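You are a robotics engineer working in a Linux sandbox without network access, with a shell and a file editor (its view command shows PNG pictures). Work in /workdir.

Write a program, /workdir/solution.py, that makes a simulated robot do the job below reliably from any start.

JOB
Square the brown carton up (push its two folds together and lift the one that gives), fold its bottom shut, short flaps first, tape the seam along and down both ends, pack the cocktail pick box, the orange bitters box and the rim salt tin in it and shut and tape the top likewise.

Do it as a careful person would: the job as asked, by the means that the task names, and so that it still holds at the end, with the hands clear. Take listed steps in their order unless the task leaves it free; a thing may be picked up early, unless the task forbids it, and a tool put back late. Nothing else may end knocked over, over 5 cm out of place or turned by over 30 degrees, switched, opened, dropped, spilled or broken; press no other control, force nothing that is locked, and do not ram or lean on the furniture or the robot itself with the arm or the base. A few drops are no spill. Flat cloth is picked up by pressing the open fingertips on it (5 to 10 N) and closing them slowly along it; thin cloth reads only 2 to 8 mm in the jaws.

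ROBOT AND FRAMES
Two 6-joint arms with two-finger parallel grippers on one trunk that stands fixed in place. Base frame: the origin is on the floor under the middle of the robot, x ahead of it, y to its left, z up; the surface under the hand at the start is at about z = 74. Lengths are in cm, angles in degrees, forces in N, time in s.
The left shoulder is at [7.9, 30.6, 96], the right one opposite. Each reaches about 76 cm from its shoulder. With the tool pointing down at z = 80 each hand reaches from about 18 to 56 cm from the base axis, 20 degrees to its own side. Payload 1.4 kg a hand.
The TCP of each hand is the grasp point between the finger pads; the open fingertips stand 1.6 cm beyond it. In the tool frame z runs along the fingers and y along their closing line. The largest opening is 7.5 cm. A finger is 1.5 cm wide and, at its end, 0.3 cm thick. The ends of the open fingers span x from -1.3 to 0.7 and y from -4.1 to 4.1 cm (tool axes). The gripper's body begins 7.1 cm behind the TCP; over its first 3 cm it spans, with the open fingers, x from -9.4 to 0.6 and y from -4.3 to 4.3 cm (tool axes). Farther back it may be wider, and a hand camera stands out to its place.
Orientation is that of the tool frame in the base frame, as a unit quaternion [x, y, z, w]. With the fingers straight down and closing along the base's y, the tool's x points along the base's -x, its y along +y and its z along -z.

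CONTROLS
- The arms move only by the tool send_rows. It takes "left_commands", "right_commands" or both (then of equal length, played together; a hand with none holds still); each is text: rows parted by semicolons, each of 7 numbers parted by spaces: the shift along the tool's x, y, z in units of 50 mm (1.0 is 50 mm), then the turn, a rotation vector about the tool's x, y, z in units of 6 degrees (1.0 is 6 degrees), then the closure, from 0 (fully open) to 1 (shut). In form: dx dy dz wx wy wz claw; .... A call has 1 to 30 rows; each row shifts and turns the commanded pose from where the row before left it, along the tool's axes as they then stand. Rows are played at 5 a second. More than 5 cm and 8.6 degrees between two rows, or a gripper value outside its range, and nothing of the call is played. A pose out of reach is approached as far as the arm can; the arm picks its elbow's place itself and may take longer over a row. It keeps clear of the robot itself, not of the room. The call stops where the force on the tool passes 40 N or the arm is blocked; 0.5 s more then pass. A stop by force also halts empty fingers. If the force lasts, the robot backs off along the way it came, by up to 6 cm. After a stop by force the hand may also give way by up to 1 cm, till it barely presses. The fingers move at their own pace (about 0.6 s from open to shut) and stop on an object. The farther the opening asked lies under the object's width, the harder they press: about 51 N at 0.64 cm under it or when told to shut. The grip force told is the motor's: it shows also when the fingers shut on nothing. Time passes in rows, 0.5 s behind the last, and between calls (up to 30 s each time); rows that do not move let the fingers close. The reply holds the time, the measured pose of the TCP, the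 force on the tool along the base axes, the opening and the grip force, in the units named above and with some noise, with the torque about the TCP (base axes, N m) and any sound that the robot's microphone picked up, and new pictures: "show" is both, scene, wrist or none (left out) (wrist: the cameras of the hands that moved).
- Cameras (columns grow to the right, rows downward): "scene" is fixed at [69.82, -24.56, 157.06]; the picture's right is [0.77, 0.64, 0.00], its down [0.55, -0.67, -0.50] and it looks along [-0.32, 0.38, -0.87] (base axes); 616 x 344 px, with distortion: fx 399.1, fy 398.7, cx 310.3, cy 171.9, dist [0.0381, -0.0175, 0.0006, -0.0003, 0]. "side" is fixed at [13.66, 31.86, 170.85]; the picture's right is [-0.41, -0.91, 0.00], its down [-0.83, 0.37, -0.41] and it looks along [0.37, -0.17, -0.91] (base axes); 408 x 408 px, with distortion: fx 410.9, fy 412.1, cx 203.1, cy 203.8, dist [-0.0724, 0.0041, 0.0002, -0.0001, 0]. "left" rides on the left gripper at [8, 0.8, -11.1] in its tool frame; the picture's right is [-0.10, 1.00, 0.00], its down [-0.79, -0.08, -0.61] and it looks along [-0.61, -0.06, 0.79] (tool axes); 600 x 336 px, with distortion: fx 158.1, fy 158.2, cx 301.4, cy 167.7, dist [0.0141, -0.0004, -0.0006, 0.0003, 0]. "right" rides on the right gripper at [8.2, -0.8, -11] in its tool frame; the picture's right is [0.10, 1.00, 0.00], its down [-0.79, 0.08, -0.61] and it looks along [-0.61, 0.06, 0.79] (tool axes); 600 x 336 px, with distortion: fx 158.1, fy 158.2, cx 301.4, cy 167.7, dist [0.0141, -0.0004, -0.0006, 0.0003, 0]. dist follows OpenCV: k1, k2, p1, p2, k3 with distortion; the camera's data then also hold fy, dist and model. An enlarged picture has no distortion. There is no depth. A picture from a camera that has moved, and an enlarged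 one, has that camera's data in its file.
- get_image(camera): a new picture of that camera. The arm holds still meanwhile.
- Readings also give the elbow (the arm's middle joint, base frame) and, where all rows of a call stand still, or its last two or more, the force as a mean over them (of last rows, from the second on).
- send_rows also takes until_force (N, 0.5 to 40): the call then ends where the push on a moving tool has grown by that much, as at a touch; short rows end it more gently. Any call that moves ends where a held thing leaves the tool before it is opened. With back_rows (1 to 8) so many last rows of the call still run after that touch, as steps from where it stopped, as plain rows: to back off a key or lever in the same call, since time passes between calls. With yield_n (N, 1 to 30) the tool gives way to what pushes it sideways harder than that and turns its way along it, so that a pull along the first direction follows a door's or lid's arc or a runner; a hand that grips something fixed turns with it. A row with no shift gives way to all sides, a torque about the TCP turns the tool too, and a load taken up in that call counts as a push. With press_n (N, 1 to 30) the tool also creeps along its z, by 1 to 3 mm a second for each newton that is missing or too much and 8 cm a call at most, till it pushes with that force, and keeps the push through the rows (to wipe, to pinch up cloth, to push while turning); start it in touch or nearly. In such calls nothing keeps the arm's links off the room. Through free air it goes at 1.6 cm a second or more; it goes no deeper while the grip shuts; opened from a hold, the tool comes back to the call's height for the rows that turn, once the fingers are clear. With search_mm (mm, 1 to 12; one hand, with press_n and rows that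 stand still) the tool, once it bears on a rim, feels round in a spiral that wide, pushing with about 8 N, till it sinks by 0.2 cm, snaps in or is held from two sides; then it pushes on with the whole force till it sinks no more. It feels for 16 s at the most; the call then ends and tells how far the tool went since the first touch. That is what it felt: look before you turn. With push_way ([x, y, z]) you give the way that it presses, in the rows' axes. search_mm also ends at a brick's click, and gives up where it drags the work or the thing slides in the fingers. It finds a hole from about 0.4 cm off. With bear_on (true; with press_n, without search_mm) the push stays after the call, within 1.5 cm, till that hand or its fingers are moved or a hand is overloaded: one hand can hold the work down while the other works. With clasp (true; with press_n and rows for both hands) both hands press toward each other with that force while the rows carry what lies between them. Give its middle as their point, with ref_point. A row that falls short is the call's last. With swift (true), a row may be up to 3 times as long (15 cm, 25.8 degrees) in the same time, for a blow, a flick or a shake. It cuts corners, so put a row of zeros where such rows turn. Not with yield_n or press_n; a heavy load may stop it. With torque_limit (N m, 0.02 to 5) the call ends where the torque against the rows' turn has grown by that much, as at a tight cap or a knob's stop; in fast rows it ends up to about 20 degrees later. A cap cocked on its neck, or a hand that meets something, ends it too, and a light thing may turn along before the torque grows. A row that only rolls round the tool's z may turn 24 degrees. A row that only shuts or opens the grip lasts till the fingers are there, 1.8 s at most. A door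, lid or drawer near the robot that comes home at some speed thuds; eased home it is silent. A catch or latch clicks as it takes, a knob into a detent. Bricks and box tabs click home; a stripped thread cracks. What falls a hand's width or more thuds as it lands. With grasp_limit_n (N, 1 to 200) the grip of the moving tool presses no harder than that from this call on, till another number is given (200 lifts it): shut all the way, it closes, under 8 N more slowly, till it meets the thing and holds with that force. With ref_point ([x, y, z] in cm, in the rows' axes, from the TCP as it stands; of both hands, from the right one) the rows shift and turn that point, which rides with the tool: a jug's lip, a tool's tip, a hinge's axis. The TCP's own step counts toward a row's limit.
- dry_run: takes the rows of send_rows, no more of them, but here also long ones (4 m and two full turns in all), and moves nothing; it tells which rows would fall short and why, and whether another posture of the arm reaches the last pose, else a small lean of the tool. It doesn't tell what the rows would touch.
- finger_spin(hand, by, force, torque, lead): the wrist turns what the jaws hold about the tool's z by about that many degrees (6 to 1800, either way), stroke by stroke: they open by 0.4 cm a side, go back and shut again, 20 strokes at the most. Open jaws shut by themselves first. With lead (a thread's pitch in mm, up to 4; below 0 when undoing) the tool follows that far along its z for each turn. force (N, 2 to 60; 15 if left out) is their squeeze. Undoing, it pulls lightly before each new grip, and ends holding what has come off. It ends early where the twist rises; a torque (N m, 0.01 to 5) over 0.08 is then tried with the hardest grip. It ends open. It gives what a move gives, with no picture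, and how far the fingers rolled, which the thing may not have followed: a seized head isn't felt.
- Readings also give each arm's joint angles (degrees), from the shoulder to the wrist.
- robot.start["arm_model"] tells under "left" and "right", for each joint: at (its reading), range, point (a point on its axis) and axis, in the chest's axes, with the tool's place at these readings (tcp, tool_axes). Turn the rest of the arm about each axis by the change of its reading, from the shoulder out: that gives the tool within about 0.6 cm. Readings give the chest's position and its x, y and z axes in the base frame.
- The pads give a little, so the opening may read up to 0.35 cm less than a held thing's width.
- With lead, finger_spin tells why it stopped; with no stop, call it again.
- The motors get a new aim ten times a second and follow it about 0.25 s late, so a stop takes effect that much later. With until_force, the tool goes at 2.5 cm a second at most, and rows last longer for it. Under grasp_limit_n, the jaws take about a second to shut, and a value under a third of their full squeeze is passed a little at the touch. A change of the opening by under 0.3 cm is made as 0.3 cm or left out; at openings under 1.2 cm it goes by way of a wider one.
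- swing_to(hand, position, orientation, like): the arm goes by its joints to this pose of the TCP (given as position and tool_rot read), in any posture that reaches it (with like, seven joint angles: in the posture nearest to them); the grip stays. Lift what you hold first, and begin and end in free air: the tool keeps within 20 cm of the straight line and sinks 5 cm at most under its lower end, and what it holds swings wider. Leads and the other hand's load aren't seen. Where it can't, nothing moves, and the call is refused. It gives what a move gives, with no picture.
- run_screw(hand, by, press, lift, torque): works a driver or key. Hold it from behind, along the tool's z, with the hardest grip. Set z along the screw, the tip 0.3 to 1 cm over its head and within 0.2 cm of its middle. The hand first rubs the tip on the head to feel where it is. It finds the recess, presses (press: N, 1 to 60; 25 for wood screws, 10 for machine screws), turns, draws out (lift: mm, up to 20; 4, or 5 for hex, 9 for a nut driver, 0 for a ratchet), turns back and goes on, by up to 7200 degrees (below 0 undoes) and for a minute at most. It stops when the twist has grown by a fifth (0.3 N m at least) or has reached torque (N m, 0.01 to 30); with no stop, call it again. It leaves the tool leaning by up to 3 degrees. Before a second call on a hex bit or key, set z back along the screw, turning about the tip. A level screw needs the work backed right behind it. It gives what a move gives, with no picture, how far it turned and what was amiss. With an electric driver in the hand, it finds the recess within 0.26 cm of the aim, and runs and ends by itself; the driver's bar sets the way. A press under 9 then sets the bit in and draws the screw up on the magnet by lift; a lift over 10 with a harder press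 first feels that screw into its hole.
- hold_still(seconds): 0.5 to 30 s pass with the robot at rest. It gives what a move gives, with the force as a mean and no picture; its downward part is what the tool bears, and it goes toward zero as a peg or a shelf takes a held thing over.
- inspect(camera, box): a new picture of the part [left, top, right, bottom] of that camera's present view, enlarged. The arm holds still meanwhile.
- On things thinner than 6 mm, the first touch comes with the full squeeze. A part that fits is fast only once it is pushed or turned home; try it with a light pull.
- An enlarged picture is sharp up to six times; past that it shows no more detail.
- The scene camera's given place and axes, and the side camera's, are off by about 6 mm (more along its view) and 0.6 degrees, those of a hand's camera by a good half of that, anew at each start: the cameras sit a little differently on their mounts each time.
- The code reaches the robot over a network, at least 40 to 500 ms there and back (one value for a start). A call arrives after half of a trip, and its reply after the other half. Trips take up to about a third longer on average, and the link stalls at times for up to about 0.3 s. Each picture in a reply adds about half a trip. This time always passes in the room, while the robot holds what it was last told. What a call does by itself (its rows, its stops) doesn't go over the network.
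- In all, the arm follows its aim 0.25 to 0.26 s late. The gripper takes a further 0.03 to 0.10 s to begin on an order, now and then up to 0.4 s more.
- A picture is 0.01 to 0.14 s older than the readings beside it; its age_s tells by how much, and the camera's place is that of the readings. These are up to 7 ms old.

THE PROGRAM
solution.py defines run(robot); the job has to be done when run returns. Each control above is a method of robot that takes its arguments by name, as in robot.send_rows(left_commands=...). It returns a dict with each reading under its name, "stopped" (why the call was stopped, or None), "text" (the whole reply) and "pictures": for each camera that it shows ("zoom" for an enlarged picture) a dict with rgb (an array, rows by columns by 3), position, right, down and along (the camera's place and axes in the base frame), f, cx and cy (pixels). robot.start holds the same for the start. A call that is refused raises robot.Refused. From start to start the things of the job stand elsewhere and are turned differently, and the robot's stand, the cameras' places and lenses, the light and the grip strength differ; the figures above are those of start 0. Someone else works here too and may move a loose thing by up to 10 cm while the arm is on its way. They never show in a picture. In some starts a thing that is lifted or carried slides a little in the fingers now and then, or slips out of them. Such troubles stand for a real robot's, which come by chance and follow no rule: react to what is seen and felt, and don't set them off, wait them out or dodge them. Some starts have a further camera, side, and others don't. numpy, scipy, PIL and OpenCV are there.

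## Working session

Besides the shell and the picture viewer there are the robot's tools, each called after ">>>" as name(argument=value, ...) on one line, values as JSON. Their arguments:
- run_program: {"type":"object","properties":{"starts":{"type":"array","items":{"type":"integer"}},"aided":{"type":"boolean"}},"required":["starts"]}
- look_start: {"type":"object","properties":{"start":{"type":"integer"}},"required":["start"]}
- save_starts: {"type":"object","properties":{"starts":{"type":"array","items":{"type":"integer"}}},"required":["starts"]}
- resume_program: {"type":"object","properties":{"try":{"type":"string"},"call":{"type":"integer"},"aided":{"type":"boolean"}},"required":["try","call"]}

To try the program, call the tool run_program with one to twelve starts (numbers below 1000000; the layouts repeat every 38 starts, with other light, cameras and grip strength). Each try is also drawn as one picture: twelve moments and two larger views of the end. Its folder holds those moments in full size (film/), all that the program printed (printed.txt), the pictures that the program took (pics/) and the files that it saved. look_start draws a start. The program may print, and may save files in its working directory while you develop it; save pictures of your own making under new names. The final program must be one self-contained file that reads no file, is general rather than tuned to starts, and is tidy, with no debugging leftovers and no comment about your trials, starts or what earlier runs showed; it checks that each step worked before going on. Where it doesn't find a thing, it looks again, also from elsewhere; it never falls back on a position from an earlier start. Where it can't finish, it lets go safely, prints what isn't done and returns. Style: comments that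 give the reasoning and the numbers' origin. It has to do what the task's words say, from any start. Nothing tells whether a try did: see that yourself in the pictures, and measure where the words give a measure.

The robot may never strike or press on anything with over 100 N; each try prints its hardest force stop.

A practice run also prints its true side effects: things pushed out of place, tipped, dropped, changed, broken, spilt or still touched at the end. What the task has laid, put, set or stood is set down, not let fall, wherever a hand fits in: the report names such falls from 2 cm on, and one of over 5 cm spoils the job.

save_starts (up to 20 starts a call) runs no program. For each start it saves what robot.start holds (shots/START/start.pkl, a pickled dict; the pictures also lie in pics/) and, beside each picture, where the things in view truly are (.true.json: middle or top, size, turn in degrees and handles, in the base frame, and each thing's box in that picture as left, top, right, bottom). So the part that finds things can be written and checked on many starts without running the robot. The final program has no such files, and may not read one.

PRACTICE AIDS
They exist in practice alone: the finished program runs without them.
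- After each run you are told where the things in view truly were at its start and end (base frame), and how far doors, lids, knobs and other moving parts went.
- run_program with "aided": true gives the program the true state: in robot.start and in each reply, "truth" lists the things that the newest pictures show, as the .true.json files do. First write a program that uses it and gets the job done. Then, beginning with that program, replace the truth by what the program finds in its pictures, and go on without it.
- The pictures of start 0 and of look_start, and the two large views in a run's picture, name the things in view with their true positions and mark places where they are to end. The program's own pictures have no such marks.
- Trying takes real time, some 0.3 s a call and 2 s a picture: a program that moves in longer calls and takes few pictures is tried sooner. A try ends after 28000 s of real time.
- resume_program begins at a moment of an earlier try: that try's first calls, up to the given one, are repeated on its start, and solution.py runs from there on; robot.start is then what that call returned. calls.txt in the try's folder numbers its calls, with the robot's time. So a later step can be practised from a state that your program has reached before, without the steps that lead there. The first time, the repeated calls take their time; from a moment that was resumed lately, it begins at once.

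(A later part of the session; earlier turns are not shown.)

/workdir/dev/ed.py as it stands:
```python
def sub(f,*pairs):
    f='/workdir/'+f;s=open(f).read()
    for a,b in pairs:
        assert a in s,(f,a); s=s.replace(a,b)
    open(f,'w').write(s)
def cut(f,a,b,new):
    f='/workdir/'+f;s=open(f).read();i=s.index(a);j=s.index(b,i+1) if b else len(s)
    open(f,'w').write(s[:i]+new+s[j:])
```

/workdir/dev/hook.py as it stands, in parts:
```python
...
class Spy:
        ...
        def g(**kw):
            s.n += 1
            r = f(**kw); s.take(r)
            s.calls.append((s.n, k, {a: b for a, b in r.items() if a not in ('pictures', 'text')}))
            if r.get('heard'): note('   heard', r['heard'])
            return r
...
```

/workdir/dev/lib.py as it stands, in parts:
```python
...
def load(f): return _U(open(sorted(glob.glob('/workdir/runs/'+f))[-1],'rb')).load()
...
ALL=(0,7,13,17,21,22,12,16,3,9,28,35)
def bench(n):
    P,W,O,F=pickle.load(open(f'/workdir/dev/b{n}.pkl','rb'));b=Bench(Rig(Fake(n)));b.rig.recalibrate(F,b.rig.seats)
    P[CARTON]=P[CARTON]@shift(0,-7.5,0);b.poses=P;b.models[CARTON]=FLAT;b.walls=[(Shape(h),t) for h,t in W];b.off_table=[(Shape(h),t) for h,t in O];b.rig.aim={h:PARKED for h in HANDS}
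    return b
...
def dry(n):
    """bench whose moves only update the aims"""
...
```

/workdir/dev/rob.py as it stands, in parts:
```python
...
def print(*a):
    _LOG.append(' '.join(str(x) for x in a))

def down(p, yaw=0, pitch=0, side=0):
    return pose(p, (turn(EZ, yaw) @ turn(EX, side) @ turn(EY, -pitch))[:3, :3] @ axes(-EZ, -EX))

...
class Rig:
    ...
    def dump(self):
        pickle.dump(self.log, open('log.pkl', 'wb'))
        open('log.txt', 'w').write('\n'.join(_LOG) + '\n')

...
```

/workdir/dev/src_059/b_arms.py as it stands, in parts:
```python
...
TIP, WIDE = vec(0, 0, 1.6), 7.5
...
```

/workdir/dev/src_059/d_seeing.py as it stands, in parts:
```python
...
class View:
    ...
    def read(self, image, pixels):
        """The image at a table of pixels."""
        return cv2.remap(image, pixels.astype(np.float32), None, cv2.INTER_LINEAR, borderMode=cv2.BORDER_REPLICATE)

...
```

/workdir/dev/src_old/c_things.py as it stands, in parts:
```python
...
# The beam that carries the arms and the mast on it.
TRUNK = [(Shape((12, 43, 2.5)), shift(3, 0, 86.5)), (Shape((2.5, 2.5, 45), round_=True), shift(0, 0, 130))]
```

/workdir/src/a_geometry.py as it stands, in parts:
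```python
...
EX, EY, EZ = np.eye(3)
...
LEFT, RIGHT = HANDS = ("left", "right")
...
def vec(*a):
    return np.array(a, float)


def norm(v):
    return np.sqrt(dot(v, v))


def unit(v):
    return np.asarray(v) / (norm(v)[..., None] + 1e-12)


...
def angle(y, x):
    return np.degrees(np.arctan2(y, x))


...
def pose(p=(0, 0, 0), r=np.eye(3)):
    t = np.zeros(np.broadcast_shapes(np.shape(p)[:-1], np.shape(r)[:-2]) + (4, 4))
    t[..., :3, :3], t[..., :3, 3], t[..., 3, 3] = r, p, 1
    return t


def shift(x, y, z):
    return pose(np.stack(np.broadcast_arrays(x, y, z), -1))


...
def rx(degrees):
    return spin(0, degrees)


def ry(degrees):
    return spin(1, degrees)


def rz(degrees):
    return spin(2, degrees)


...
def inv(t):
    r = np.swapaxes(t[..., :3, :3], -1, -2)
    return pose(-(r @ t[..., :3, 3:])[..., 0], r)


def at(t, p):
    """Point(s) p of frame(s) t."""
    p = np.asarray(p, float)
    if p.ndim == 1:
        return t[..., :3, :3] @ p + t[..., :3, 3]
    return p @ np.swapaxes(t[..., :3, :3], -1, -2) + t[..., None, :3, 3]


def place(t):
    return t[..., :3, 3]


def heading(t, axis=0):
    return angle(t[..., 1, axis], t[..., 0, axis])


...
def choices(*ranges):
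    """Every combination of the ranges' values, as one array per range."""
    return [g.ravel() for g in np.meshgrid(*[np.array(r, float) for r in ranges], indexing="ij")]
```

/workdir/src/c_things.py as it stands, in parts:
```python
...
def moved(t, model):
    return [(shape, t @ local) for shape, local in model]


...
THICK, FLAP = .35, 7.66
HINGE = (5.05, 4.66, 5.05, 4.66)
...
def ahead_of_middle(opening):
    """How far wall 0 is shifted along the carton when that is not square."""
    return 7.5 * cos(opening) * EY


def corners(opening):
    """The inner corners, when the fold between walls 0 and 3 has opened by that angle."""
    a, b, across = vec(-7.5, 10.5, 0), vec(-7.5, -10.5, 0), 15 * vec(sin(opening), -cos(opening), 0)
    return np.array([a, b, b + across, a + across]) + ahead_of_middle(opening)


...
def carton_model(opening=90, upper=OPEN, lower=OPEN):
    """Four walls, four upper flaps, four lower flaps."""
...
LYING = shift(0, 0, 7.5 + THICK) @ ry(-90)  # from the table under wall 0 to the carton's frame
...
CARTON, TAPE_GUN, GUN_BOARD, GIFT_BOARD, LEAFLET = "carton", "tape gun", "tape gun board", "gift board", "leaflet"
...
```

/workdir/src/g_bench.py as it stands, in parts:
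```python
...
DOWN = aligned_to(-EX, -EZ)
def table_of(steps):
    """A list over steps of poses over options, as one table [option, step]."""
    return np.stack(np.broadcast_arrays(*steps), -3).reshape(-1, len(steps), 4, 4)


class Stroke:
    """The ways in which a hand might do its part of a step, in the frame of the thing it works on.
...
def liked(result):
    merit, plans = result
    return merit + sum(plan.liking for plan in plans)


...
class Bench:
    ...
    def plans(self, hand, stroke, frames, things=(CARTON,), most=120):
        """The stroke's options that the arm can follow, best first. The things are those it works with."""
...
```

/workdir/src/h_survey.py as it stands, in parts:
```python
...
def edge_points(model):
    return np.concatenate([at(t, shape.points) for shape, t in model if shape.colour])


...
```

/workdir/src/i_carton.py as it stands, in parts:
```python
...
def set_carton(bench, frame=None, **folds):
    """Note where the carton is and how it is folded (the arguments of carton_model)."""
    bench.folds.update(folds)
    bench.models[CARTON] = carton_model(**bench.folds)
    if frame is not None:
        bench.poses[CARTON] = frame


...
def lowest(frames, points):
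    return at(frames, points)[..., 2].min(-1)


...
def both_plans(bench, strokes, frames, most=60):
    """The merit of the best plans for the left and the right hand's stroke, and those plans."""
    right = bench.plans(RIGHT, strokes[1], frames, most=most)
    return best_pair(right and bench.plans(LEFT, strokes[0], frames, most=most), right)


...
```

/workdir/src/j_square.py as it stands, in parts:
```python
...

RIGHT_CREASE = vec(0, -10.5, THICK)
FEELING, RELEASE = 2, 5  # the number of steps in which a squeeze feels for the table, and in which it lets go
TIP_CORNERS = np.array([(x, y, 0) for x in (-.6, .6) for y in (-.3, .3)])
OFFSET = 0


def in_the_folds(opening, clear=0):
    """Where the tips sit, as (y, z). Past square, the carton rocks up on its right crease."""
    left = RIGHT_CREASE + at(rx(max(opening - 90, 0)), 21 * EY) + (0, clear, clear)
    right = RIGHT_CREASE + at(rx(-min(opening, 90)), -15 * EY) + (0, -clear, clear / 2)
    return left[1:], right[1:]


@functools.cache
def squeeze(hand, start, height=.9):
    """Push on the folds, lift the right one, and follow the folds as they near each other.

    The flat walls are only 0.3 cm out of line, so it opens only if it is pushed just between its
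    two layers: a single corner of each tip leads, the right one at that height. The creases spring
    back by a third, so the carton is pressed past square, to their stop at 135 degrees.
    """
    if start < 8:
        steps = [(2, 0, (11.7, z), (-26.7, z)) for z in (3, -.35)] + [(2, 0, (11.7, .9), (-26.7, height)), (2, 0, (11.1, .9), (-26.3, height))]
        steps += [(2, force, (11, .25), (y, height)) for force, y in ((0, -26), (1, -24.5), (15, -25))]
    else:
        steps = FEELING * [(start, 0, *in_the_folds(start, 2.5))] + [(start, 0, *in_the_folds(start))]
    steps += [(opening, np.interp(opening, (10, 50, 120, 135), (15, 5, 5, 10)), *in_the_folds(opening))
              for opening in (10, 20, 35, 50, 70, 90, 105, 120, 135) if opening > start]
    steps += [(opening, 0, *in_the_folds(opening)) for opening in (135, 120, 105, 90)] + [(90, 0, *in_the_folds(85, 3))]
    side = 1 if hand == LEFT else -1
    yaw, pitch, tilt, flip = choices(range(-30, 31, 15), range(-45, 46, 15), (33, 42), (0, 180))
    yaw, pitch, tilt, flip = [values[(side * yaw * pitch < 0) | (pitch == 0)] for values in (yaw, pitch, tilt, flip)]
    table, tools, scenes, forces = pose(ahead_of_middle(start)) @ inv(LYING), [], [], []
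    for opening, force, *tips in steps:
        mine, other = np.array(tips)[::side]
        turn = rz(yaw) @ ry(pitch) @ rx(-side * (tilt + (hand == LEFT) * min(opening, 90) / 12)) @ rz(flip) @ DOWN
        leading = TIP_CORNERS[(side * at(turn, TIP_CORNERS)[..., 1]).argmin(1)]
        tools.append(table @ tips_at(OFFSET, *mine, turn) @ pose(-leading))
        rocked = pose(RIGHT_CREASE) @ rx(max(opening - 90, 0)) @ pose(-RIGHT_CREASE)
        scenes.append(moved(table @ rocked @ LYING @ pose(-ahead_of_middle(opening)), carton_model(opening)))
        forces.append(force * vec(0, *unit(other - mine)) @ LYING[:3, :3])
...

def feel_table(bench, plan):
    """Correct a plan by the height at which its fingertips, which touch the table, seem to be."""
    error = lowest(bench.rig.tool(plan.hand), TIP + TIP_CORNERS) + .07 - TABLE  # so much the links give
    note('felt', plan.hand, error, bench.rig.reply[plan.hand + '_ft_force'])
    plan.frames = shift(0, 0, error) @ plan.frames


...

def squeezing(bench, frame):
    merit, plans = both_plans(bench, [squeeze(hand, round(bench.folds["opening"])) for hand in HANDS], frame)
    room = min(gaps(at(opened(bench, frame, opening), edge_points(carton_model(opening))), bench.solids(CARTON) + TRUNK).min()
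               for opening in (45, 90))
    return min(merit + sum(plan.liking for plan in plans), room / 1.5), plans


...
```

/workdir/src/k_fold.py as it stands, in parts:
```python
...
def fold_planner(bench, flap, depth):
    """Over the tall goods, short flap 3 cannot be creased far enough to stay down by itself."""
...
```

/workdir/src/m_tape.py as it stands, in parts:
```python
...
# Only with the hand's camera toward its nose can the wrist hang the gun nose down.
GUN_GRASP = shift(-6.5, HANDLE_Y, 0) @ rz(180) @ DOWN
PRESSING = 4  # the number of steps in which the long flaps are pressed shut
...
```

```bash
cd /workdir/dev; cat $(ls -d ../runs/* | tail -1)/log.txt; python3 pics.py last 'scene|side' 4 2>&1 | tail -1; cat pics.py
```

```text
65 square it up 0.46 ['left', 'right']
72 look [9.1] [-0.  0.] 2.11 [] err [ 0.3 -0.   0. ] 0.4 |C 37.1 4.4 74.2 y -74.0 t 0 W 2 b 0 0 0 0 t 0 - - 0
72 left [-0.  -0.5 -0.8]
72 right [ 0.5  0.4 -0.7]
73 felt left -0.17 [-1.8, 10.8, 17.8]
73 felt right 0.07 [-9.5, -10.3, 20.0]
74 5 [-0.  -0.   0.1] [ 0.  -0.3 -0.1] |C 37.0 4.9 74.2 y -74.0 t 0 W 2 b 0 0 0 0 t 0 - - 0
75 6 [ 0.1 -0.5  0.4] [-0.3  0.6  0. ] |C 37.1 4.8 74.3 y -74.0 t 0 W 2 b 0 0 0 0 t 0 - - 0
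76 7 [-0.  -0.3  0.3] [-0.2  0.6 -0.1] |C 37.2 4.5 74.9 y -74.0 t 3 W 2 b 0 0 0 0 t 0 - - 0
77 8 [ 0.  -0.2  0.2] [ 0.1  0.3 -0.1] |C 37.2 4.7 75.6 y -73.0 t 7 W 2 b 0 0 0 0 t 0 - - 0
78 9 [0.  0.  0.1] [ 0.7 -0.8 -0.2] |C 37.3 5.1 76.5 y -73.0 t 13 W 2 b 0 0 0 0 t 0 - 0 0
79 10 [-0.   0.1  0.1] [ 1.6 -2.4 -0.1] |C 37.5 5.6 77.4 y -71.0 t 17 W 2 b 0 0 0 0 t 0 - 0 0
80 11 [-0.   0.2  0.1] [ 3.9 -4.9  0.7] |C 38.0 6.5 78.4 y -66.0 t 24 W 2 b 0 0 0 0 t 0 - 0 0
81 12 [ 0.1 -0.6  0.7] [0.2 0.6 0.2] |C 37.8 4.1 74.7 y -72.0 t 3 W 96 b 0 0 1 0 t 0 - 0 0
82 13 [ 0.2 -0.9  0.9] [-0.3  0.9  0.2] |C 37.7 3.4 77.3 y -74.0 t 18 W 113 b 0 0 1 0 t 0 - 0 0
83 14 [ 0.2 -0.9  0.9] [-0.4  1.1  0.2] |C 37.7 2.5 79.8 y -75.0 t 32 W 128 b 0 0 1 0 t 0 - 0 0
84 15 [ 0.3  0.3 -0.3] [-0.1  0.8  0.4] |C 38.1 1.7 81.3 y -75.0 t 42 W 135 b 0 0 1 0 t 0 - 0 0
85 |C 38.1 1.7 81.3 y -75.0 t 42 W 135 b 0 0 1 0 t 0 - 0 0
90 2 10 [-3.5  4.7 16.7] [ -2.7 -10.3  17.5] |C 38.0 1.8 83.1 y -75.0 t 45 W 135 b 0 0 1 0 t 0 0 0 0
91 4 10 [-3.5  4.7 18.7] [ -2.7 -10.3  19.4] |C 37.9 1.9 85.1 y -75.0 t 45 W 135 b 0 0 1 0 t 0 0 0 0
92 6 10 [-3.4  4.7 20.7] [ -2.7 -10.4  21.6] |C 38.0 1.7 87.2 y -75.0 t 44 W 135 b 0 0 1 0 t 0 0 0 0
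93 8.50 10 [-3.4  4.7 23.1] [ -2.7 -10.4  24.1] |C 38.1 1.7 89.6 y -75.0 t 44 W 135 b 0 0 1 0 t 0 0 0 0
98 8.50 7 [-3.5  4.7 23.2] [ -2.6 -10.4  24.3] |C 38.1 1.7 89.8 y -75.0 t 44 W 135 b 0 0 1 0 t 0 0 0 0
103 6 7 [-3.5  4.7 21. ] [ -2.7 -10.4  21.7] |C 37.9 1.8 87.4 y -76.0 t 45 W 135 b 0 0 1 0 t 0 0 0 0
104 4 7 [-3.6  4.7 19. ] [ -2.8 -10.4  19.6] |C 37.7 1.8 85.4 y -76.0 t 46 W 135 b 0 0 1 0 t 0 0 0 0
105 2 7 [-3.5  4.7 17. ] [ -2.7 -10.5  17.7] |C 37.8 1.8 83.4 y -76.0 t 46 W 135 b 0 0 1 0 t 0 0 0 0
106 0.50 7 [-3.6  4.7 15.5] [ -2.7 -10.5  16.1] |C 37.8 1.8 81.9 y -76.0 t 46 W 135 b 0 0 1 0 t 0 0 0 0
107 0.50 0 [-3.6  4.9 15.2] [ -2.5 -11.1  16. ] |C 37.8 1.8 81.7 y -74.0 t 45 W 134 b 0 0 1 0 t 0 0 0 0
108 0.50 0 [-3.6  7.7 15.1] [ -2.4 -14.   15.9] |C 37.1 4.6 81.6 y -74.0 t 45 W 98 b 0 0 1 0 t 0 0 0 0
109 0.50 0 [-3.5 10.6 15.2] [ -2.4 -16.8  16. ] |C 36.1 8.2 74.2 y -74.0 t 0 W 73 b 0 0 0 0 t 0 0 0 0
110 0.50 0 [-3.5 12.7 15.3] [ -2.3 -18.8  16. ] |C 36.1 8.2 74.2 y -74.0 t 0 W 73 b 0 0 0 0 t 0 0 0 0
no pics
"""pics.py run pattern [cols] [from] [to] [scale]: contact sheet of a run's pictures"""
import sys,os
from common import *
run=sys.argv[1]
if run=='last': run=sorted(os.listdir('/workdir/runs'))[-1]
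fs=sorted(f for p in sys.argv[2].split(',') for f in glob.glob(f'/workdir/runs/{run}/pics/*{p}*.png') if not os.path.basename(f).startswith('000'))
a=sys.argv[3:]+[None]*4
cols=int(a[0] or 3); fs=fs[int(a[1] or 0):int(a[2] or 999)]; sc=float(a[3] or 1)
ims=[]
for f in fs:
    im=cv2.imread(f)[...,::-1].copy()
    if sc!=1: im=cv2.resize(im,None,fx=sc,fy=sc,interpolation=cv2.INTER_AREA)
    cv2.putText(im,os.path.basename(f)[:-4],(3,15),0,0.5,(255,255,0),1);ims.append(im)
save('p.png',grid(ims,cols));print(len(fs))
```

```bash
cd /workdir/dev; ./C 067 73 90 | cut -c1-150; cat ../src/b_arms.py
```

```text
73 [30.6 15.  73.9] 0.0 [-1 10 17] [ 42.5 -22.4  74.4] 0.0 [ -9 -10  20] C 37.1 4.4 74.2 -74.0 0 2 0 0 0 0 0 - - 0 
74 [30.9 14.2 74.1] 0.0 [-1  2  1] [ 42.  -20.5  75. ] 0.0 [ 2 -2  0] C 37.0 4.9 74.2 -74.0 0 2 0 0 0 0 0 - - 0 
75 [31.1 13.8 74.3] 0.0 [-4 14 -1] [ 41.5 -20.2  75.1] 0.0 [  4 -15  -1] C 37.1 4.8 74.3 -74.0 0 2 0 0 0 0 0 - - 0 
76 [31.1 13.4 74.3] 0.0 [-7 15  0] [ 41.7 -20.5  77.1] 0.0 [  4 -15  -1] C 37.2 4.5 74.9 -74.0 3 2 0 0 0 0 0 - - 0 
77 [31.1 13.5 74.3] 0.0 [-3 13 -3] [ 41.9 -20.1  79.6] 0.0 [  5 -13   0] C 37.2 4.7 75.6 -73.0 7 2 0 0 0 0 0 - - 0 
78 [31.  13.7 74.1] 0.0 [-1 11  2] [ 42.2 -19.2  83. ] 0.0 [  6 -12   1] C 37.3 5.1 76.5 -73.0 13 2 0 0 0 0 0 - 0 0 
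79 [31.  13.9 74.1] 0.0 [-1  9  6] [ 42.9 -18.   85.9] 0.0 [  4 -13   3] C 37.5 5.6 77.4 -71.0 17 2 0 0 0 0 0 - 0 0 
80 [31.  13.9 74.1] 0.0 [-3 11  2] [ 44.5 -15.3  89.4] 0.0 [  9 -20   8] C 38.0 6.5 78.4 -66.0 24 2 0 0 0 0 0 - 0 0 
81 [31.4 13.2 74.7] 0.0 [-2  1  0] [38.  -6.1 89.8] 0.0 [ 1 -1  3] C 37.8 4.1 74.7 -72.0 3 96 0 0 1 0 0 - 0 0 
82 [31.7 12.2 80.3] 0.0 [-1  0 -1] [37.5 -6.  89.8] 0.0 [ 0 -1  2] C 37.7 3.4 77.3 -74.0 18 113 0 0 1 0 0 - 0 0 
83 [32.2 10.2 85.3] 0.0 [ 0  1 -2] [37.3 -5.8 89.8] 0.0 [-1 -1  0] C 37.7 2.5 79.8 -75.0 32 128 0 0 1 0 0 - 0 0 
84 [32.9  8.1 88.5] 0.0 [-2 12 -4] [37.7 -6.  90. ] 0.0 [  2 -13   3] C 38.1 1.7 81.3 -75.0 42 135 0 0 1 0 0 - 0 0 
85 [32.9  8.1 88.5] 0.0 [-2 12 -4] [37.7 -6.  90. ] 0.0 [  3 -13   2] C 38.1 1.7 81.3 -75.0 42 135 0 0 1 0 0 - 0 0 
90 [32.8  8.  90.7] 0.0 [-2 10 -1] [37.7 -6.2 91.5] 0.0 [  3 -10  -1] C 38.0 1.8 83.1 -75.0 45 135 0 0 1 0 0 0 0 0 


# ---------------------------------------------------------------- the arms
# Link lengths and ranges are those of robot.start["arm_model"]. The joints are: azimuth,
# shoulder, elbow, wrist pitch, wrist swing and roll. A posture q holds their true angles.

MOUNT = {LEFT: vec(6, 30, 96), RIGHT: vec(6, -30, 96)}
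LOW = vec(-148, -88, 25, -88, -88, -118)
HIGH = vec(148, 118, 175, 88, 88, 118)
LINKS = [(shift(0, 0, 0), 2, 1), (shift(2, 0, 0), 1, 1), (shift(0, 0, 26.4), 1, 1),
         (shift(-6, 0, 24.5), 1, 1), (shift(0, 0, 7.4), 0, -1), (shift(0, 0, 0), 2, 1)]
TOOL = shift(4.4, 0, 16.63)
TIP, WIDE = vec(0, 0, 1.6), 7.5
WEIGHTS = [(1, (0, 0, 13), 12.7), (2, (-6, 0, 12), 9.8), (3, (-3, 0, 5), 7.8), (5, (0, 0, 6), 8.8)]
SOFTNESS = np.degrees(1 / vec(260, 260, 260, 12, 12, 10))  # degrees that a motor gives per N m

# What the motors' readings leave out, as usual value and spread: the joints' zeros, their
# flex per N m, the arm's seat on the trunk and the camera's on the hand.
FAULTS, FAULT_SPREADS = np.array(
    [(0, 1), (0, 1), (0, 1), (0, 3), (0, 2), (0, 5)]
    + [(.03, .001), (.035, .03), (.02, .03), (.45, .25), (.9, .3), (.5, .001)]
    + [(0, .6), (0, .4), (-.35, .3), (0, .5), (-1.2, .5), (0, .001)]
    + [(0, .3)] * 3 + [(0, .35)] * 3).T


class Arm:
    """The kinematics of one arm with its faults; without them, as the robot believes it to be."""

    def __init__(self, hand, faults=0 * FAULTS):
        self.hand, self.faults = hand, faults
        self.zeros, self.flex, seat, camera = np.split(faults, (6, 12, 18))
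        self.base, self.camera_seat = pose(MOUNT[hand]) @ nudge(seat), nudge(camera)

    def links(self, q):
        """The frames of the six links and the tool."""
        t, frames = self.base, []
        for i, (step, axis, sign) in enumerate(LINKS):
            t = t @ step @ spin(axis, sign * q[..., i])
            frames.append(t)
        return frames + [t @ TOOL]

    def tool(self, q):
        return self.links(q)[-1]

    def joints(self, t):
        """Closed-form inverse of tool. Beyond reach, the elbow leaves its range."""
        t = inv(self.base) @ t
        x, z, wrist = t[..., :3, 0], t[..., :3, 2], at(t, -place(TOOL))
        azimuth = angle(wrist[..., 1], wrist[..., 0])
        out = np.stack([cos(azimuth), sin(azimuth), 0 * azimuth], -1)
        pitch = wrap(angle(dot(z, out), z[..., 2]) - 130) + 130
        swing = np.degrees(np.arcsin(np.clip(dot(z, np.cross(EZ, out)), -1, 1)))
        unrolled = cos(pitch)[..., None] * out - sin(pitch)[..., None] * EZ
        roll = angle(dot(np.cross(unrolled, x), z), dot(unrolled, x))
        r, h = dot(wrist, out) - 2 - 7.4 * sin(pitch), wrist[..., 2] - 7.4 * cos(pitch)
        upper, fore = 26.4, np.hypot(6, 24.5)
        c = (r * r + h * h - upper ** 2 - fore ** 2) / (2 * upper * fore)
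        bend = np.degrees(np.arccos(np.clip(c, -1, 1)))
        shoulder = angle(r, h) - angle(fore * sin(bend), upper + fore * cos(bend))
        elbow = bend + angle(6, 24.5)
        return np.stack([azimuth, shoulder, elbow - 200 * np.maximum(c - 1, 0),
                         pitch - shoulder - elbow, swing, roll], -1)

    def leeway(self, q):
        """Degrees to the nearest end of a joint's range."""
        return np.minimum(q - self.zeros - LOW, HIGH + self.zeros - q).min(-1)

    def torques(self, q, loads):
        """The joints' torques for exerting these (link, point on it, force) loads."""
        frames, torque = self.links(q), 0 * q
        axes = np.stack([sign * f[..., :3, axis] for f, (_, axis, sign) in zip(frames, LINKS)], -2)
        pivots = np.stack([place(f) for f in frames[:6]], -2)
        for link, point, force in loads:
            lever = at(frames[link], point)[..., None, :] - pivots
            torque = torque + dot(axes, np.cross(lever, force[..., None, :])) / 100 * (np.arange(6) <= link)
        return torque

    def misreading(self, q):
        """True angles less read ones, for an empty hand."""
        weights = [(link, point, weight * EZ) for link, point, weight in WEIGHTS]
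        return self.zeros - self.flex * self.torques(q, weights)


def beads(a, b, count):
    return list(np.linspace(a, b, count))


# The arm as balls (x, y, z, radius) in the frames of its links, measured from pictures.
ARM_BALLS = [np.array(balls) for balls in (
    [(0, 0, -7, 3.8), (1, 0, -1, 4.8)],
    beads((0, 0, 6, 3.4), (0, 0, 21, 3.4), 5) + [(0, 0, 26.4, 4.8)],
    [(-4.5, 0, 3, 4.6)] + beads((-6, 0, 8, 3.3), (-6, 0, 20, 3.3), 4) + [(-6, 0, 24.5, 4.5)],
    [(-3.5, 0, 3.5, 3.6), (-6.8, 0, 7.4, 3.7)])]
# In the tool's frame: the wrist, the gripper's body with its camera, and one finger from its
# tip to its heel, with y counted from its inner face.
WRIST = [(-4.4, 0, -16.6, 3.6), (-4.4, 0, -12.6, 3.6)]
PALM = ([(x, y, -8.4, 1.9) for x in (-7.8, -4.4, -1) for y in (-2.9, 0, 2.9)]
        + beads((1.5, 0, -11.5, 1), (5.5, 0, -11.5, 1), 3) + [(8.6, 0, -11.8, 1.5)])
FINGER = np.array([(0, .15, 1.2, .45), (-.3, .3, .2, .6), (-.3, .5, -1.2, .85), (-1.7, .5, -1, .8),
                   (-.5, .9, -3, 1.1), (-3.4, 1, -2.6, 1.2), (-.9, 1.4, -5.3, 1.5),
                   (-4.4, 1.4, -4.6, 1.6), (-6.4, 1.2, -3.9, 1.3), (-8.4, 1.2, -4.5, 1.3)])
PARTS = ARM_BALLS + [WRIST, PALM, FINGER, FINGER * (1, -1, 1, 1)]
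PART_OF = np.repeat(range(len(PARTS)), [len(part) for part in PARTS])
RADII, HAND = np.concatenate(PARTS)[:, 3], np.concatenate(PARTS[4:])
NOTHING = np.zeros((0, 4))


def hand_balls(width):
    side = (1. * (PART_OF == 6) - (PART_OF == 7))[PART_OF >= 4]
    return HAND[:, :3] + np.multiply.outer(width, side)[..., None] / 2 * EY


class Body:
    """An arm with its jaws at some width and, as balls in the tool's frame, what it carries."""

    def __init__(self, arm, width=0., cargo=NOTHING):
        self.arm, self.hand, self.cargo = arm, hand_balls(width), cargo[:, :3]
        self.radii = np.concatenate([RADII, cargo[:, 3]])
        self.part = np.concatenate([PART_OF, np.full(len(cargo), 8)])

    def balls(self, q):
        frames = self.arm.links(q)
        return np.concatenate([at(frame, balls[:, :3]) for frame, balls in zip(frames, ARM_BALLS)]
                              + [at(frames[6], self.hand), at(frames[6], self.cargo)], -2)
```

```bash
cd /workdir/dev; cat > t30.py <<'E'
import sys;sys.path.insert(0,'/workdir/dev')
from lib import *
np.set_printoptions(precision=1,suppress=True)
for run in sys.argv[1:]:
    d=sorted(glob.glob('/workdir/runs/'+run+'*/calls.pkl'))[-1]
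    calls,T=pickle.load(open(d,'rb'));print(run);seen=0
    for n,k,r in calls:
        t={t['name']:t for t in r.get('truth',[])};w=t.get('brown carton left wall',{}).get('now');
        if k!='send_rows' or w is None: continue
        f=np.array(r['right_ft_force']);g=np.array(r['left_ft_force'])
        if (norm(f[:2])>6 and norm(g[:2])>6 and w<8) or (w>2.05):
            print('  ',n,w,t.get('brown carton',{}).get('tilt'),g,f);seen+=1
            if w>20 or seen>7: break
print({k:v.get('size') for k,v in T.items() if 'carton' in k})
E
python3 t30.py 067 062_start1 062_start2 062_start5 062_start6 060_start1 043; ls ../runs | tail -30 | tr '\n' ' '; cat ../runs/009*/log.txt | head -30
```

```text
067
   73 2.0 0 [-1.8 10.8 17.8] [ -9.5 -10.3  20. ]
   75 2.0 0 [-4.5 14.  -1. ] [  4.4 -15.1  -1.5]
   76 2.0 3 [-7.2 15.9 -0.1] [  4.8 -15.2  -1.5]
   77 2.0 7 [-3.4 13.9 -3.6] [  5.4 -13.7   0.6]
   78 2.0 13 [-1.2 11.   2. ] [  6.  -12.9   1. ]
   79 2.0 17 [-1.7  9.8  6.3] [  4.6 -13.5   3.2]
   80 2.0 24 [-3.1 11.2  2.8] [  9.3 -20.5   8.9]
   81 96.1 3 [-2.5  1.4  0.6] [ 1.  -1.8  3.1]
062_start1
   97 27.4 1 [-1.5  5.8 -0.5] [ 0.5 -6.8 -0.7]
062_start2
   86 2.0 13 [-1.4  9.3  0.6] [  4.  -11.4   0.8]
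   87 2.0 18 [-13.4  23.2 -11. ] [ 12.5 -22.9   8. ]
   347 2.0 14 [-5.2  5.7  1.5] [  3.4 -10.4   2.6]
   348 2.0 16 [-16.4  20.8  -9.9] [ 16.5 -21.6   7.3]
   426 50.8 1 [-1.7  4.6 -0.6] [ 2.9 -5.1  1.9]
062_start5
   171 50.8 0 [-1.8  4.1  1.6] [-0.8 -5.4  1.9]
062_start6
   73 32.0 0 [ 0.   6.4 -0.8] [ 1.  -7.3  1.4]
060_start1
   70 34.6 0 [ 0.9  5.4 -1.2] [ 2.1 -6.1  0.1]
043
   69 31.3 0 [-0.3  6.2 -0.2] [-2.2 -7.9  1.2]
{'brown carton': [21.0, 10.1, 0.4], 'brown carton inside': [19.8, 13.8], 'brown carton left bottom flap': None, 'brown carton front bottom flap': None, 'brown carton left wall': None, 'brown carton left top flap': None, 'brown carton front top flap': None, 'brown carton back bottom flap': None, 'brown carton back wall': None, 'brown carton back top flap': None, 'carton leaflet': [42.0, 19.3, 26.5], 'brown carton right wall': None, 'brown carton right bottom flap': None, 'brown carton right top flap': None}
047_start0 048_start0 049_start0 050_start0 051_start0 052_start0 053_start0 054_start0 055_start0 056_start0 057_start0 058_start0 059_start0 060_start1 060_start2 060_start5 060_start6 061_start6 062_start1 062_start2 062_start5 062_start6 063_start6 064_start6 065_start1 066_start2 066_start5 066_start7 066_start8 067_start2 == 0 0.6 r table 0.34 -0.07
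f6 up0 h 0.35 0.88 [ 0. -4. -2.] |C 34.8 12.8 74.2 y -90.0 t 0 W 2.0 b 0 - 0 
f15 up0 h 0.47 0.91 [ -0. -14.   1.] |C 35.0 12.8 74.2 y -90.0 t 0 W 2.0 b 0 - 0 
f15 up3 h 0.47 3.63 [ -1. -11.  -1.] |C 35.0 12.6 74.2 y -90.0 t 0 W 12.6 b 0 - 0
|C 35.0 12.6 74.2 y -90.0 t 0 W 12.6 b 0 - 0 0 t 0 - 0 0
```

```bash
cd /workdir
cp -r src dev/src_066; cd dev; cat lib.py | head -80; cat t21.py
```

```text
import glob as _g,os,sys,time
os.environ['OMP_NUM_THREADS']='1';os.environ['OPENBLAS_NUM_THREADS']='1'
from common import truth,start,save,grid,loadpic,ortho,pickle,json,glob
for _f in sorted(_g.glob('/workdir/src/*.py')): exec(compile(open(_f).read(),_f,'exec'))
np.set_printoptions(precision=2,suppress=True,linewidth=200)
class Fake:
    def __init__(s,n): s.start=start(n)
FLAT=moved(LYING,carton_model(2))
def trueposes(T):
    P={};T=dict(T)
    if 'red tape gun' in T: T['tape gun']=T['red tape gun']
    if 'brown carton back wall' in T:
        c=T['brown carton back wall'];a=c['axis'];yaw=T['brown carton']['yaw']+90 if 'brown carton' in T else angle(-a[1],-a[0])
        P[CARTON]=shift(*c['centre'][:2],74)@rz(yaw)@shift(0,7.5,0)
    for k in MODELS:
        if k in T: P[k]=pose(T[k]['centre'])@rz(T[k]['yaw']+90*(k=='tape gun board'))
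    return P
def show(v,model,others=(),sc=1.5,reach=.4):
    im=cv2.resize(v.rgb.clip(0,255).astype(np.uint8),None,fx=sc,fy=sc,interpolation=cv2.INTER_CUBIC)
    o=Outline(v,model,others);a=o.pixels.copy();o.match(reach)
    for p,q,f,s in zip(a,o.pixels,o.found,o.scale):
        ok=f and norm(p-q)/s<.2
        cv2.circle(im,tuple(np.int32((p+.5)*sc).tolist()),1,(0,255,0) if ok else (255,0,255),-1)
    return im
class _U(pickle.Unpickler):
    def persistent_load(s,k): return globals().get(k)
def load(f): return _U(open(sorted(glob.glob('/workdir/runs/'+f))[-1],'rb')).load()
def views(run):
    V=load(run+'/views.pkl')
    for v in V:
        v.rgb=(cv2.imdecode(v.rgb,1) if v.rgb.ndim<3 else v.rgb).astype(np.float32);soft=cv2.GaussianBlur(v.rgb,(0,0),.8)+6;v.chroma=-1.5*np.diff(soft)/soft.sum(-1,keepdims=True)
    return V
def note(*a): print(*a)
def sv(n):
    D,poses,faults,seats,T,E=pickle.load(open(f'/tmp/sv{n}.pkl','rb'));V=[]
    for d in D: v=View.__new__(View);v.__dict__.update(d);v.stance={h:s[::2] for h,s in v.stance.items()};V.append(v)
    b=Bench(Rig(Fake(n%38)));b.rig.recalibrate({h:np.delete(f,12) for h,f in faults.items()},seats);b.poses=poses;b.models[CARTON]=FLAT
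    return b,V,T,E
def crop(v,P,half,size=300,model=None):
    u=v.project(P);r=half*v.focus[0]/dot(P-place(v.eye),v.eye[:3,2]);k=size/2/r
    M=np.array([[k,0,size/2-k*u[0]],[0,k,size/2-k*u[1]]]);im=cv2.warpAffine(v.rgb.clip(0,255).astype(np.uint8),M,(size,size),flags=cv2.INTER_CUBIC)
    for sh,t in model or []:
        if not hasattr(sh,'points'): sh=Shape(sh.half,CARD,sh.round)
        for p in v.project(at(t,sh.points)): cv2.circle(im,tuple(np.int32(np.round(M@[*p,1])).tolist()),1,(0,255,255),-1)
    return im
ALL=(0,7,13,17,21,22,12,16,3,9,28,35)
def bench(n):
    P,W,O,F=pickle.load(open(f'/workdir/dev/b{n}.pkl','rb'));b=Bench(Rig(Fake(n)));b.rig.recalibrate(F,b.rig.seats)
    P[CARTON]=P[CARTON]@shift(0,-7.5,0);b.poses=P;b.models[CARTON]=FLAT;b.walls=[(Shape(h),t) for h,t in W];b.off_table=[(Shape(h),t) for h,t in O];b.rig.aim={h:PARKED for h in HANDS}
    return b
class Dummy:
    def hold_still(s,**k): pass
def dry(n):
    """bench whose moves only update the aims"""
    global look
    b=bench(n);r=b.rig;r.robot=Dummy();set_carton(b,b.poses[CARTON]@LYING)
    def move(paths,speed=8,loads=None,widths=None,rest=1,**o):
        for h,q in paths.items(): r.aim[h]=np.array(q)[-1];r.width[h]=float(np.ravel((widths or {}).get(h,r.width[h]))[-1])
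    r.move=move;r.opening=lambda h:r.width[h];r.posture=lambda h:r.aim[h]
    G=globals();G['look']=lambda *a,**k:None;G['locate']=G['feel_gun']=G['look'];G['holds']=lambda *a:True
    return b
def top(b,extra=(),plans=(),sc=3.2):
    im=np.full((int(130*sc),int(160*sc),3),255,np.uint8)
    P=lambda p:np.int32(np.stack([(80-p[...,1])*sc,(105-p[...,0])*sc],-1))
    def draw(model,c):
        for sh,t in model:
            if sh.round: pts=np.array([(sh.half[0]*cos(a),sh.half[0]*sin(a),z*sh.half[2]) for a in range(0,360,20) for z in (-1,1)])
            else: pts=np.array(list(itertools.product((-1,1),repeat=3)))*sh.half
            cv2.polylines(im,[cv2.convexHull(P(at(t,pts)))],True,c,1)
    draw(TRUNK,(0,0,0));draw(b.walls,(0,0,255));draw(b.off_table,(0,160,0));draw(b.solids(),(180,100,0));draw(extra,(255,0,0))
    for pl in plans:
        for p,r in zip(pl.balls[len(pl.balls)//2],pl.radii): cv2.circle(im,tuple(P(p).tolist()),int(r*sc),(120,120,120),1)
    for h in HANDS: cv2.circle(im,tuple(P(MOUNT[h]).tolist()),4,(0,0,0),-1)
    return im
def ctruth(): return ''
def why(b,hand,q):
    body,o=b.body(hand),b.body(OTHER[hand]);B=body.balls(q);d={k:moved(t,b.models[k]) for k,t in b.poses.items()};d.update(walls=b.walls,table=TABLE_TOP,ceil=CEILING)
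    r={k:(gaps(B,m)-body.radii)[body.part>0].min() for k,m in d.items()};r['own']=own_gap(body,B)+1;r['other']=gap_between(B,body.radii,o.balls(b.rig.aim[o.arm.hand]),o.radii)
    return np.int32(q),{k:round(float(v),1) for k,v in r.items() if v<4}
_go=Bench.go
from lib import *
import lib,re,traceback
N=[int(a) for a in sys.argv[2:]] or ALL[int(sys.argv[1])::2]
lib.where=lambda:''
for n in N:
    b=dry(n);t0=time.time();L=[];lib.note=lambda *a:L.append(' '.join('%.2f'%x if isinstance(x,float) else str(x) for x in a if not isinstance(x,list)))
    lib.rolled=lambda b,p,s:(b.play(p,s),True)[1];lib.shows_tape=lambda *a:True;lib.lies_inside=lambda b,n:(b.packed.update({n:b.poses.pop(n)}),1)
    def sq(b):
        slide_clear(b);begin(b,lambda f:squeezing(b,f),'square');set_carton(b,opened(b,b.poses[CARTON],90),opening=90);b.rig.aim={h:PARKED for h in HANDS}
    try:
        for i,(what,f) in list(enumerate(JOB))[1:int(os.environ.get('Q',99))]:
            (sq if i==1 else f)(b);L.append('<%d %.0fs>'%(i,time.time()-t0))
    except Trouble as e: L.append(repr(e).upper())
    s='|'.join(x for x in L if x)
    if not os.environ.get('V'): s='|'.join(x for x in L if x[:1] in('<','T') or x[:3] in('pos','fet','sli'))
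    s=re.sub(r'(\d\.\d\d)\d+',r'\1',s)
    print(n,re.sub(r'array|np.float64|[\[\](),]| it\b|tape |ition|\.(?= )',"",s).replace('1.00','1').replace('0.','.').replace('  ',' '),'%.0fs'%(time.time()-t0),flush=True)
```

```bash
cd /workdir/dev; cat > keep.py <<'E'
"""collect offline benches from cp_s1 checkpoints"""
from lib import *
for f in sorted(glob.glob('/workdir/runs/*/cp_s1_*.pkl')):
    n=int(f.split('start')[1].split('/')[0])%38
    if os.path.exists(f'b{n}.pkl'): continue
    b=load(f[14:]);P=dict(b.poses);P[CARTON]=P[CARTON]@inv(LYING)@shift(0,7.5,0)
    pickle.dump((P,[(s.half,t) for s,t in b.walls],[(s.half,t) for s,t in b.off_table],{h:b.rig.arms[h].faults for h in HANDS}),open(f'b{n}.pkl','wb'));print(n,end=' ')
E
python3 keep.py; sed -i 's/^ALL=.*/ALL=sorted(int(f[14:-4]) for f in glob.glob("\/workdir\/dev\/b[0-9]*.pkl"))/' lib.py
cat > e_.py <<'E'
from ed import *
cut('src/j_square.py','RIGHT_CREASE =','def feel_table','''RIGHT_CREASE = vec(0, -10.5, THICK)
STOP = 135  # the carton opens no farther
FEELING, RELEASE = 2, 5  # the number of steps in which the hands feel for the table, and in which they let go
TIP_CORNERS = np.array([(x, y, 0) for x in (-.6, .6) for y in (-.3, .3)])
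SIDE = {LEFT: 1, RIGHT: -1}
LEADING = {hand: TIP + (.6, -.3 * SIDE[hand], 0) for hand in HANDS}
SWING = 0


def in_the_fold(hand, y, z, yaw, pitch, lean):
    """The tool with a corner of its tip in a fold; so near the carton's bottom that its top tends to hang down."""
    return shift(-3, y, z) @ ry(pitch) @ rz(SIDE[hand] * yaw) @ rx(-SIDE[hand] * lean) @ DOWN @ pose(-LEADING[hand])


def folds_at(opening, clear=0):
    """Where the folds are, as (y, z). Past square, the carton rocks up on its right crease."""
    left = RIGHT_CREASE + at(rx(max(opening - 90, 0)), 21 * EY) + (0, clear, clear)
    right = RIGHT_CREASE + at(rx(-min(opening, 90)), -15 * EY) + (0, -clear, clear / 2)
    return left[1:], right[1:]


@functools.cache
def squeeze(hand, start, height):
    """Push on the folds, lift the right one, and follow the folds as they near each other.

    The flat walls are only 0.3 cm out of line, so it gives only to a hard push just between its two
    layers, the right tip at that height. The creases spring back by a third, so it is pressed to its stop.
    """
    if start < 8:
        steps = [(2, 0, (11.7, z), (-26.7, z)) for z in (3, -.35, height)] + [(2, 0, (11.1, .9), (-26.3, height))]
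        steps += [(2, force, (11, .25), (y, height)) for force, y in ((0, -26), (1, -24.5), (24, -25))]
    else:
        steps = FEELING * [(start, 0, *folds_at(start, 2.5))] + [(start, 0, *folds_at(start))]
    steps += [(opening, np.interp(opening, (10, 20, 35, 120, STOP), (24, 12, 6, 5, 10)), *folds_at(opening))
              for opening in (10, 20, 35, 50, 70, 90, 105, 120, STOP) if opening > start]
    yaw, pitch, lean = choices((10, 22, 35), range(-60, 1, 15), (35, 45, 55))
    table, tools, scenes, forces = pose(ahead_of_middle(start)) @ inv(LYING), [], [], []
    for opening, force, *tips in steps:
        mine, other = np.array(tips)[::SIDE[hand]]
        tools.append(table @ in_the_fold(hand, *mine, yaw, pitch, lean))
        rocked = pose(RIGHT_CREASE) @ rx(max(opening - 90, 0)) @ pose(-RIGHT_CREASE)
        scenes.append(moved(table @ rocked @ LYING @ pose(-ahead_of_middle(opening)), carton_model(opening)))
        bearing = .2 * (mine[1] < .4) * EZ  # on the table, lest the tip ride up
        forces.append(force * (vec(0, *unit(other - mine)) - bearing) @ LYING[:3, :3])
    return Stroke(table_of(tools), scenes, 0., forces, LEADING[hand], 4, pitch / 300 - np.abs(lean - 45) / 100)


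@functools.cache
def raising(hand):
    """Tip the carton up between its folds, stand it on the table and let it spring square.

    This is laid out in the frame in which it ends.
    """
    yaw, pitch, lean = choices((20, 35), (-75, -60, -45, -30, -15), (38, 50, 62))
    steps = [(tilt, STOP, 10, -.1 + .7 * (0 < tilt < 90), 0) for tilt in range(0, 91, 15)]
    steps += [(90, opening, 0, 0, clear) for opening, clear in ((STOP, 0), (120, 0), (105, 0), (90, 0), (90, 2.5))]
    tools, scenes, forces = [], [], []
    for tilt, opening, force, lift, clear in steps:
        left, _, right, _ = corners(opening)
        model = moved(rz(-angle(right[0] - left[0], left[1] - right[1])) @ pose(-(left + right) / 2), carton_model(opening))
        height = lift - lowest(ry(tilt - 90), edge_points(model)) - HINGE[0] - FLAP
        frame = rz(angle(15, 21) - SWING * (opening - 90) / 45) @ shift(0, 0, height) @ ry(tilt)
        tools.append(frame @ in_the_fold(hand, SIDE[hand] * (norm(left - right) / 2 + clear), 0, yaw, pitch - (STOP - opening) / 2, lean))
        scenes.append(moved(frame @ ry(-90), model))
        forces.append(-SIDE[hand] * force * frame[:3, 1])
    return Stroke(table_of(tools), scenes, 0., forces, LEADING[hand], 4, pitch / 400 + yaw / 200)


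''')
sub('src/j_square.py',('squeeze(hand, round(bench.folds["opening"]))','squeeze(hand, round(bench.folds["opening"]), height)'),('def squeezing(bench, frame):','def squeezing(bench, frame, height=.9):'))
E
python3 e_.py
cat > t31.py <<'E'
from lib import *
import lib
for n in ALL:
    b=dry(n);m,p=squeezing(b,b.poses[CARTON]);print(n,'%.2f'%m,[len(b.plans(h,squeeze(h,2,.9),b.poses[CARTON])) for h in HANDS],place(b.poses[CARTON])[:2].round(),round(heading(b.poses[CARTON],1)-90),end=' | ')
b=dry(0);b.poses={CARTON:pose()};set_carton(b,opening=90);b.walls=[]
F=[fold_planner(b,f,156) for f in (1,3)]
for sw in (0,):
    lib.SWING=sw;raising.cache_clear();print('\nswing',sw,[len(raising(h).tools) for h in HANDS])
    for x in range(54,26,-3):
        print(x,' | '.join(''.join('%d'%min(9,10*m) if (m:=both_plans(b,[raising(h) for h in HANDS],shift(x,y,86.7)@rz(yaw-35.5+sw))[0])>0 else '.' for y in range(16,-17,-4)) for yaw in (-45,-30,-15,0,15,30,45)))
print('fold')
for x in range(54,26,-3):
    print(x,' | '.join(''.join('%d'%min(9,10*m) if (m:=min(liked(f(shift(x,y,86.7)@rz(yaw))) for f in F))>0 else '.' for y in range(16,-17,-4)) for yaw in (-80,-65,-50,-35,-20,-5,10)))
E
python3 t31.py
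```

```text
1 5 6 2 8 0 0.24 [2, 5] [39.  5.] -15 | 1 0.87 [16, 13] [35.  1.] -1 | 2 -1.00 [7, 0] [39. -3.] 16 | 3 -1.94 [0, 0] [ 29. -21.] -49 | 5 -1.00 [11, 0] [36.  3.] 6 | 6 -1.00 [0, 2] [32. -7.] -1 | 7 0.75 [7, 1] [46.  2.] 40 | 8 0.47 [17, 1] [45. -4.] 21 | 9 -1.96 [6, 0] [ 21. -21.] -49 | 12 -1.00 [0, 12] [37. 20.] 46 | 13 0.38 [14, 3] [ 35. -10.] 0 | 16 -1.00 [0, 21] [35. 23.] 30 | 17 -1.86 [0, 18] [30. -5.] 20 | 21 0.32 [7, 3] [35.  5.] 0 | 22 0.95 [17, 25] [47.  2.] -9 | 28 -1.00 [1, 0] [ 33. -31.] -54 | 35 -1.96 [16, 0] [ 22. -24.] -35 | 
swing 0 [30, 30]
54 ......... | ......... | ......... | ..33..... | ......... | ......... | .........
51 ......... | ......... | ......... | ..59997.. | ......... | ......... | .........
48 ......... | ......... | ......... | ..99999.. | ......... | ......... | .........
45 ......... | ......... | .......59 | ..99992.. | 72....... | ......... | .........
42 ......... | ......... | ....69999 | ..99999.. | 99997.... | ......... | .........
39 ......... | ......... | .....9999 | .7999997. | 9999..... | ......... | .........
36 ......... | ........3 | 4...79999 | 799999796 | 99986..22 | ......... | .........
33 ......... | ......592 | 762799993 | 659999966 | 499998468 | 48......3 | .........
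30 ......... | ..43...74 | 469889964 | 347999732 | 369976974 | 57...467. | .........
27 ......... | ...2.37.. | .4679997. | ..79997.. | .7999844. | ..74.64.. | .........
fold
54 ......... | ......... | ......... | ......... | ......... | ......... | .........
51 ......... | ......... | ......... | ......... | ......... | ......... | .........
48 ......... | ......... | ......... | ......... | ......... | ...03.... | .........
45 ......... | ......... | .20...... | .22...... | ......... | ..3333... | ...332...
42 ......... | .120..22. | 3322..... | 333...... | 33....... | .334333.. | ..333333.
39 ......... | 13320222. | 33332.... | 3332..... | 3432233.. | 33444433. | .33444433
36 ..1322333 | 33332233. | 33332.... | 3333..... | 34444333. | 344444433 | 334444443
33 .23333333 | 33333330. | 333331... | 44442.... | 444444333 | 344444443 | 344444443
30 133333031 | 3333331.. | 444333... | 44444320. | 444444433 | 444444443 | 344444444
27 .331332.. | 3433332.. | 444443... | 44444431. | 444444443 | 444444444 | 444444444
```

```bash
cd /workdir/dev; cat > t32.py <<'E'
from lib import *
import lib,inspect
src=open('/workdir/src/j_square.py').read();src=src[src.index('def in_the_fold'):src.index('@functools.cache\ndef raising')]
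B={n:dry(n) for n in ALL if n not in (9,35)}
print('%-34s'%'',*['%4d'%n for n in B])
def variant(name,*subs):
    s=src
    for a,b in subs: assert a in s,a; s=s.replace(a,b)
    exec(s,lib.__dict__)
    out=[]
    for n,b in B.items():
        out.append('  '+''.join('%d'%min(9,10*max(p.merit for p in P)) if (P:=b.plans(h,lib.squeeze(h,2,.9),b.poses[CARTON],most=999)) else '.' for h in HANDS))
    print('%-34s'%name,*out)
O='choices((10, 22, 35), range(-60, 1, 15), (35, 45, 55))'
variant('base')
variant('15N',('(24, ','(15, '))
variant('x0',('shift(-3,','shift(0,'))
variant('x+3',('shift(-3,','shift(3,'))
variant('lean 28',(O,O.replace('(35, 45','(28, 35, 45')))
variant('yaw 50,65',(O,O.replace('22, 35)','22, 35, 50, 65)')))
variant('pitch+',(O,O.replace('range(-60, 1','range(-60, 46')))
variant('yaw-,pitch+',(O,'choices((-10, -22, -35), range(0, 46, 15), (35, 45, 55))'))
variant('yaw-,pitch-',(O,'choices((-10, -22, -35), range(-60, 1, 15), (35, 45, 55))'))
variant('flip',(O,'choices(range(-45,46,15), range(-60, 46, 15), (35, 45, 55))'),('@ DOWN','@ rz(180) @ DOWN'))
variant('roll+',('@ DOWN','@ rz(SIDE[hand]*40) @ DOWN'))
variant('roll-',('@ DOWN','@ rz(-SIDE[hand]*70) @ DOWN'))
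E
python3 t32.py
```

```text
                                      0    1    2    3    5    6    7    8   12   13   16   17   21   22   28
base                                 59   99   9.   ..   9.   .6   99   95   .9   95   .9   .9   95   99   6.
15N                                  59   99   9.   ..   9.   .6   99   95   .9   95   .9   .9   95   99   6.
x0                                   99   99   9.   ..   9.   59   99   99   .9   98   .9   .9   98   99   ..
x+3                                  99   96   9.   7.   9.   59   99   99   .5   9.   .9   .9   9.   99   ..
lean 28                              59   99   99   4.   92   27   99   99   .9   98   .9   .9   98   99   6.
yaw 50,65                            59   99   9.   ..   9.   .6   99   95   .9   99   .9   .9   99   99   6.
pitch+                               59   99   9.   ..   9.   .9   99   95   .9   95   .9   .9   95   99   6.
yaw-,pitch+                          29   29   4.   ..   4.   .9   4.   4.   ..   47   ..   ..   27   .9   ..
yaw-,pitch-                          29   89   89   ..   88   29   49   89   .9   89   .9   .9   89   89   ..
flip                                 .9   .9   ..   ..   .9   ..   5.   ..   ..   ..   .9   ..   .9   .9   ..
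roll+                                ..   75   5.   ..   5.   .4   .8   8.   .9   42   .9   .4   ..   99   ..
roll-                                .9   .9   .9   ..   .9   .9   .9   ..   .9   .9   .9   .9   .9   .9   ..
```

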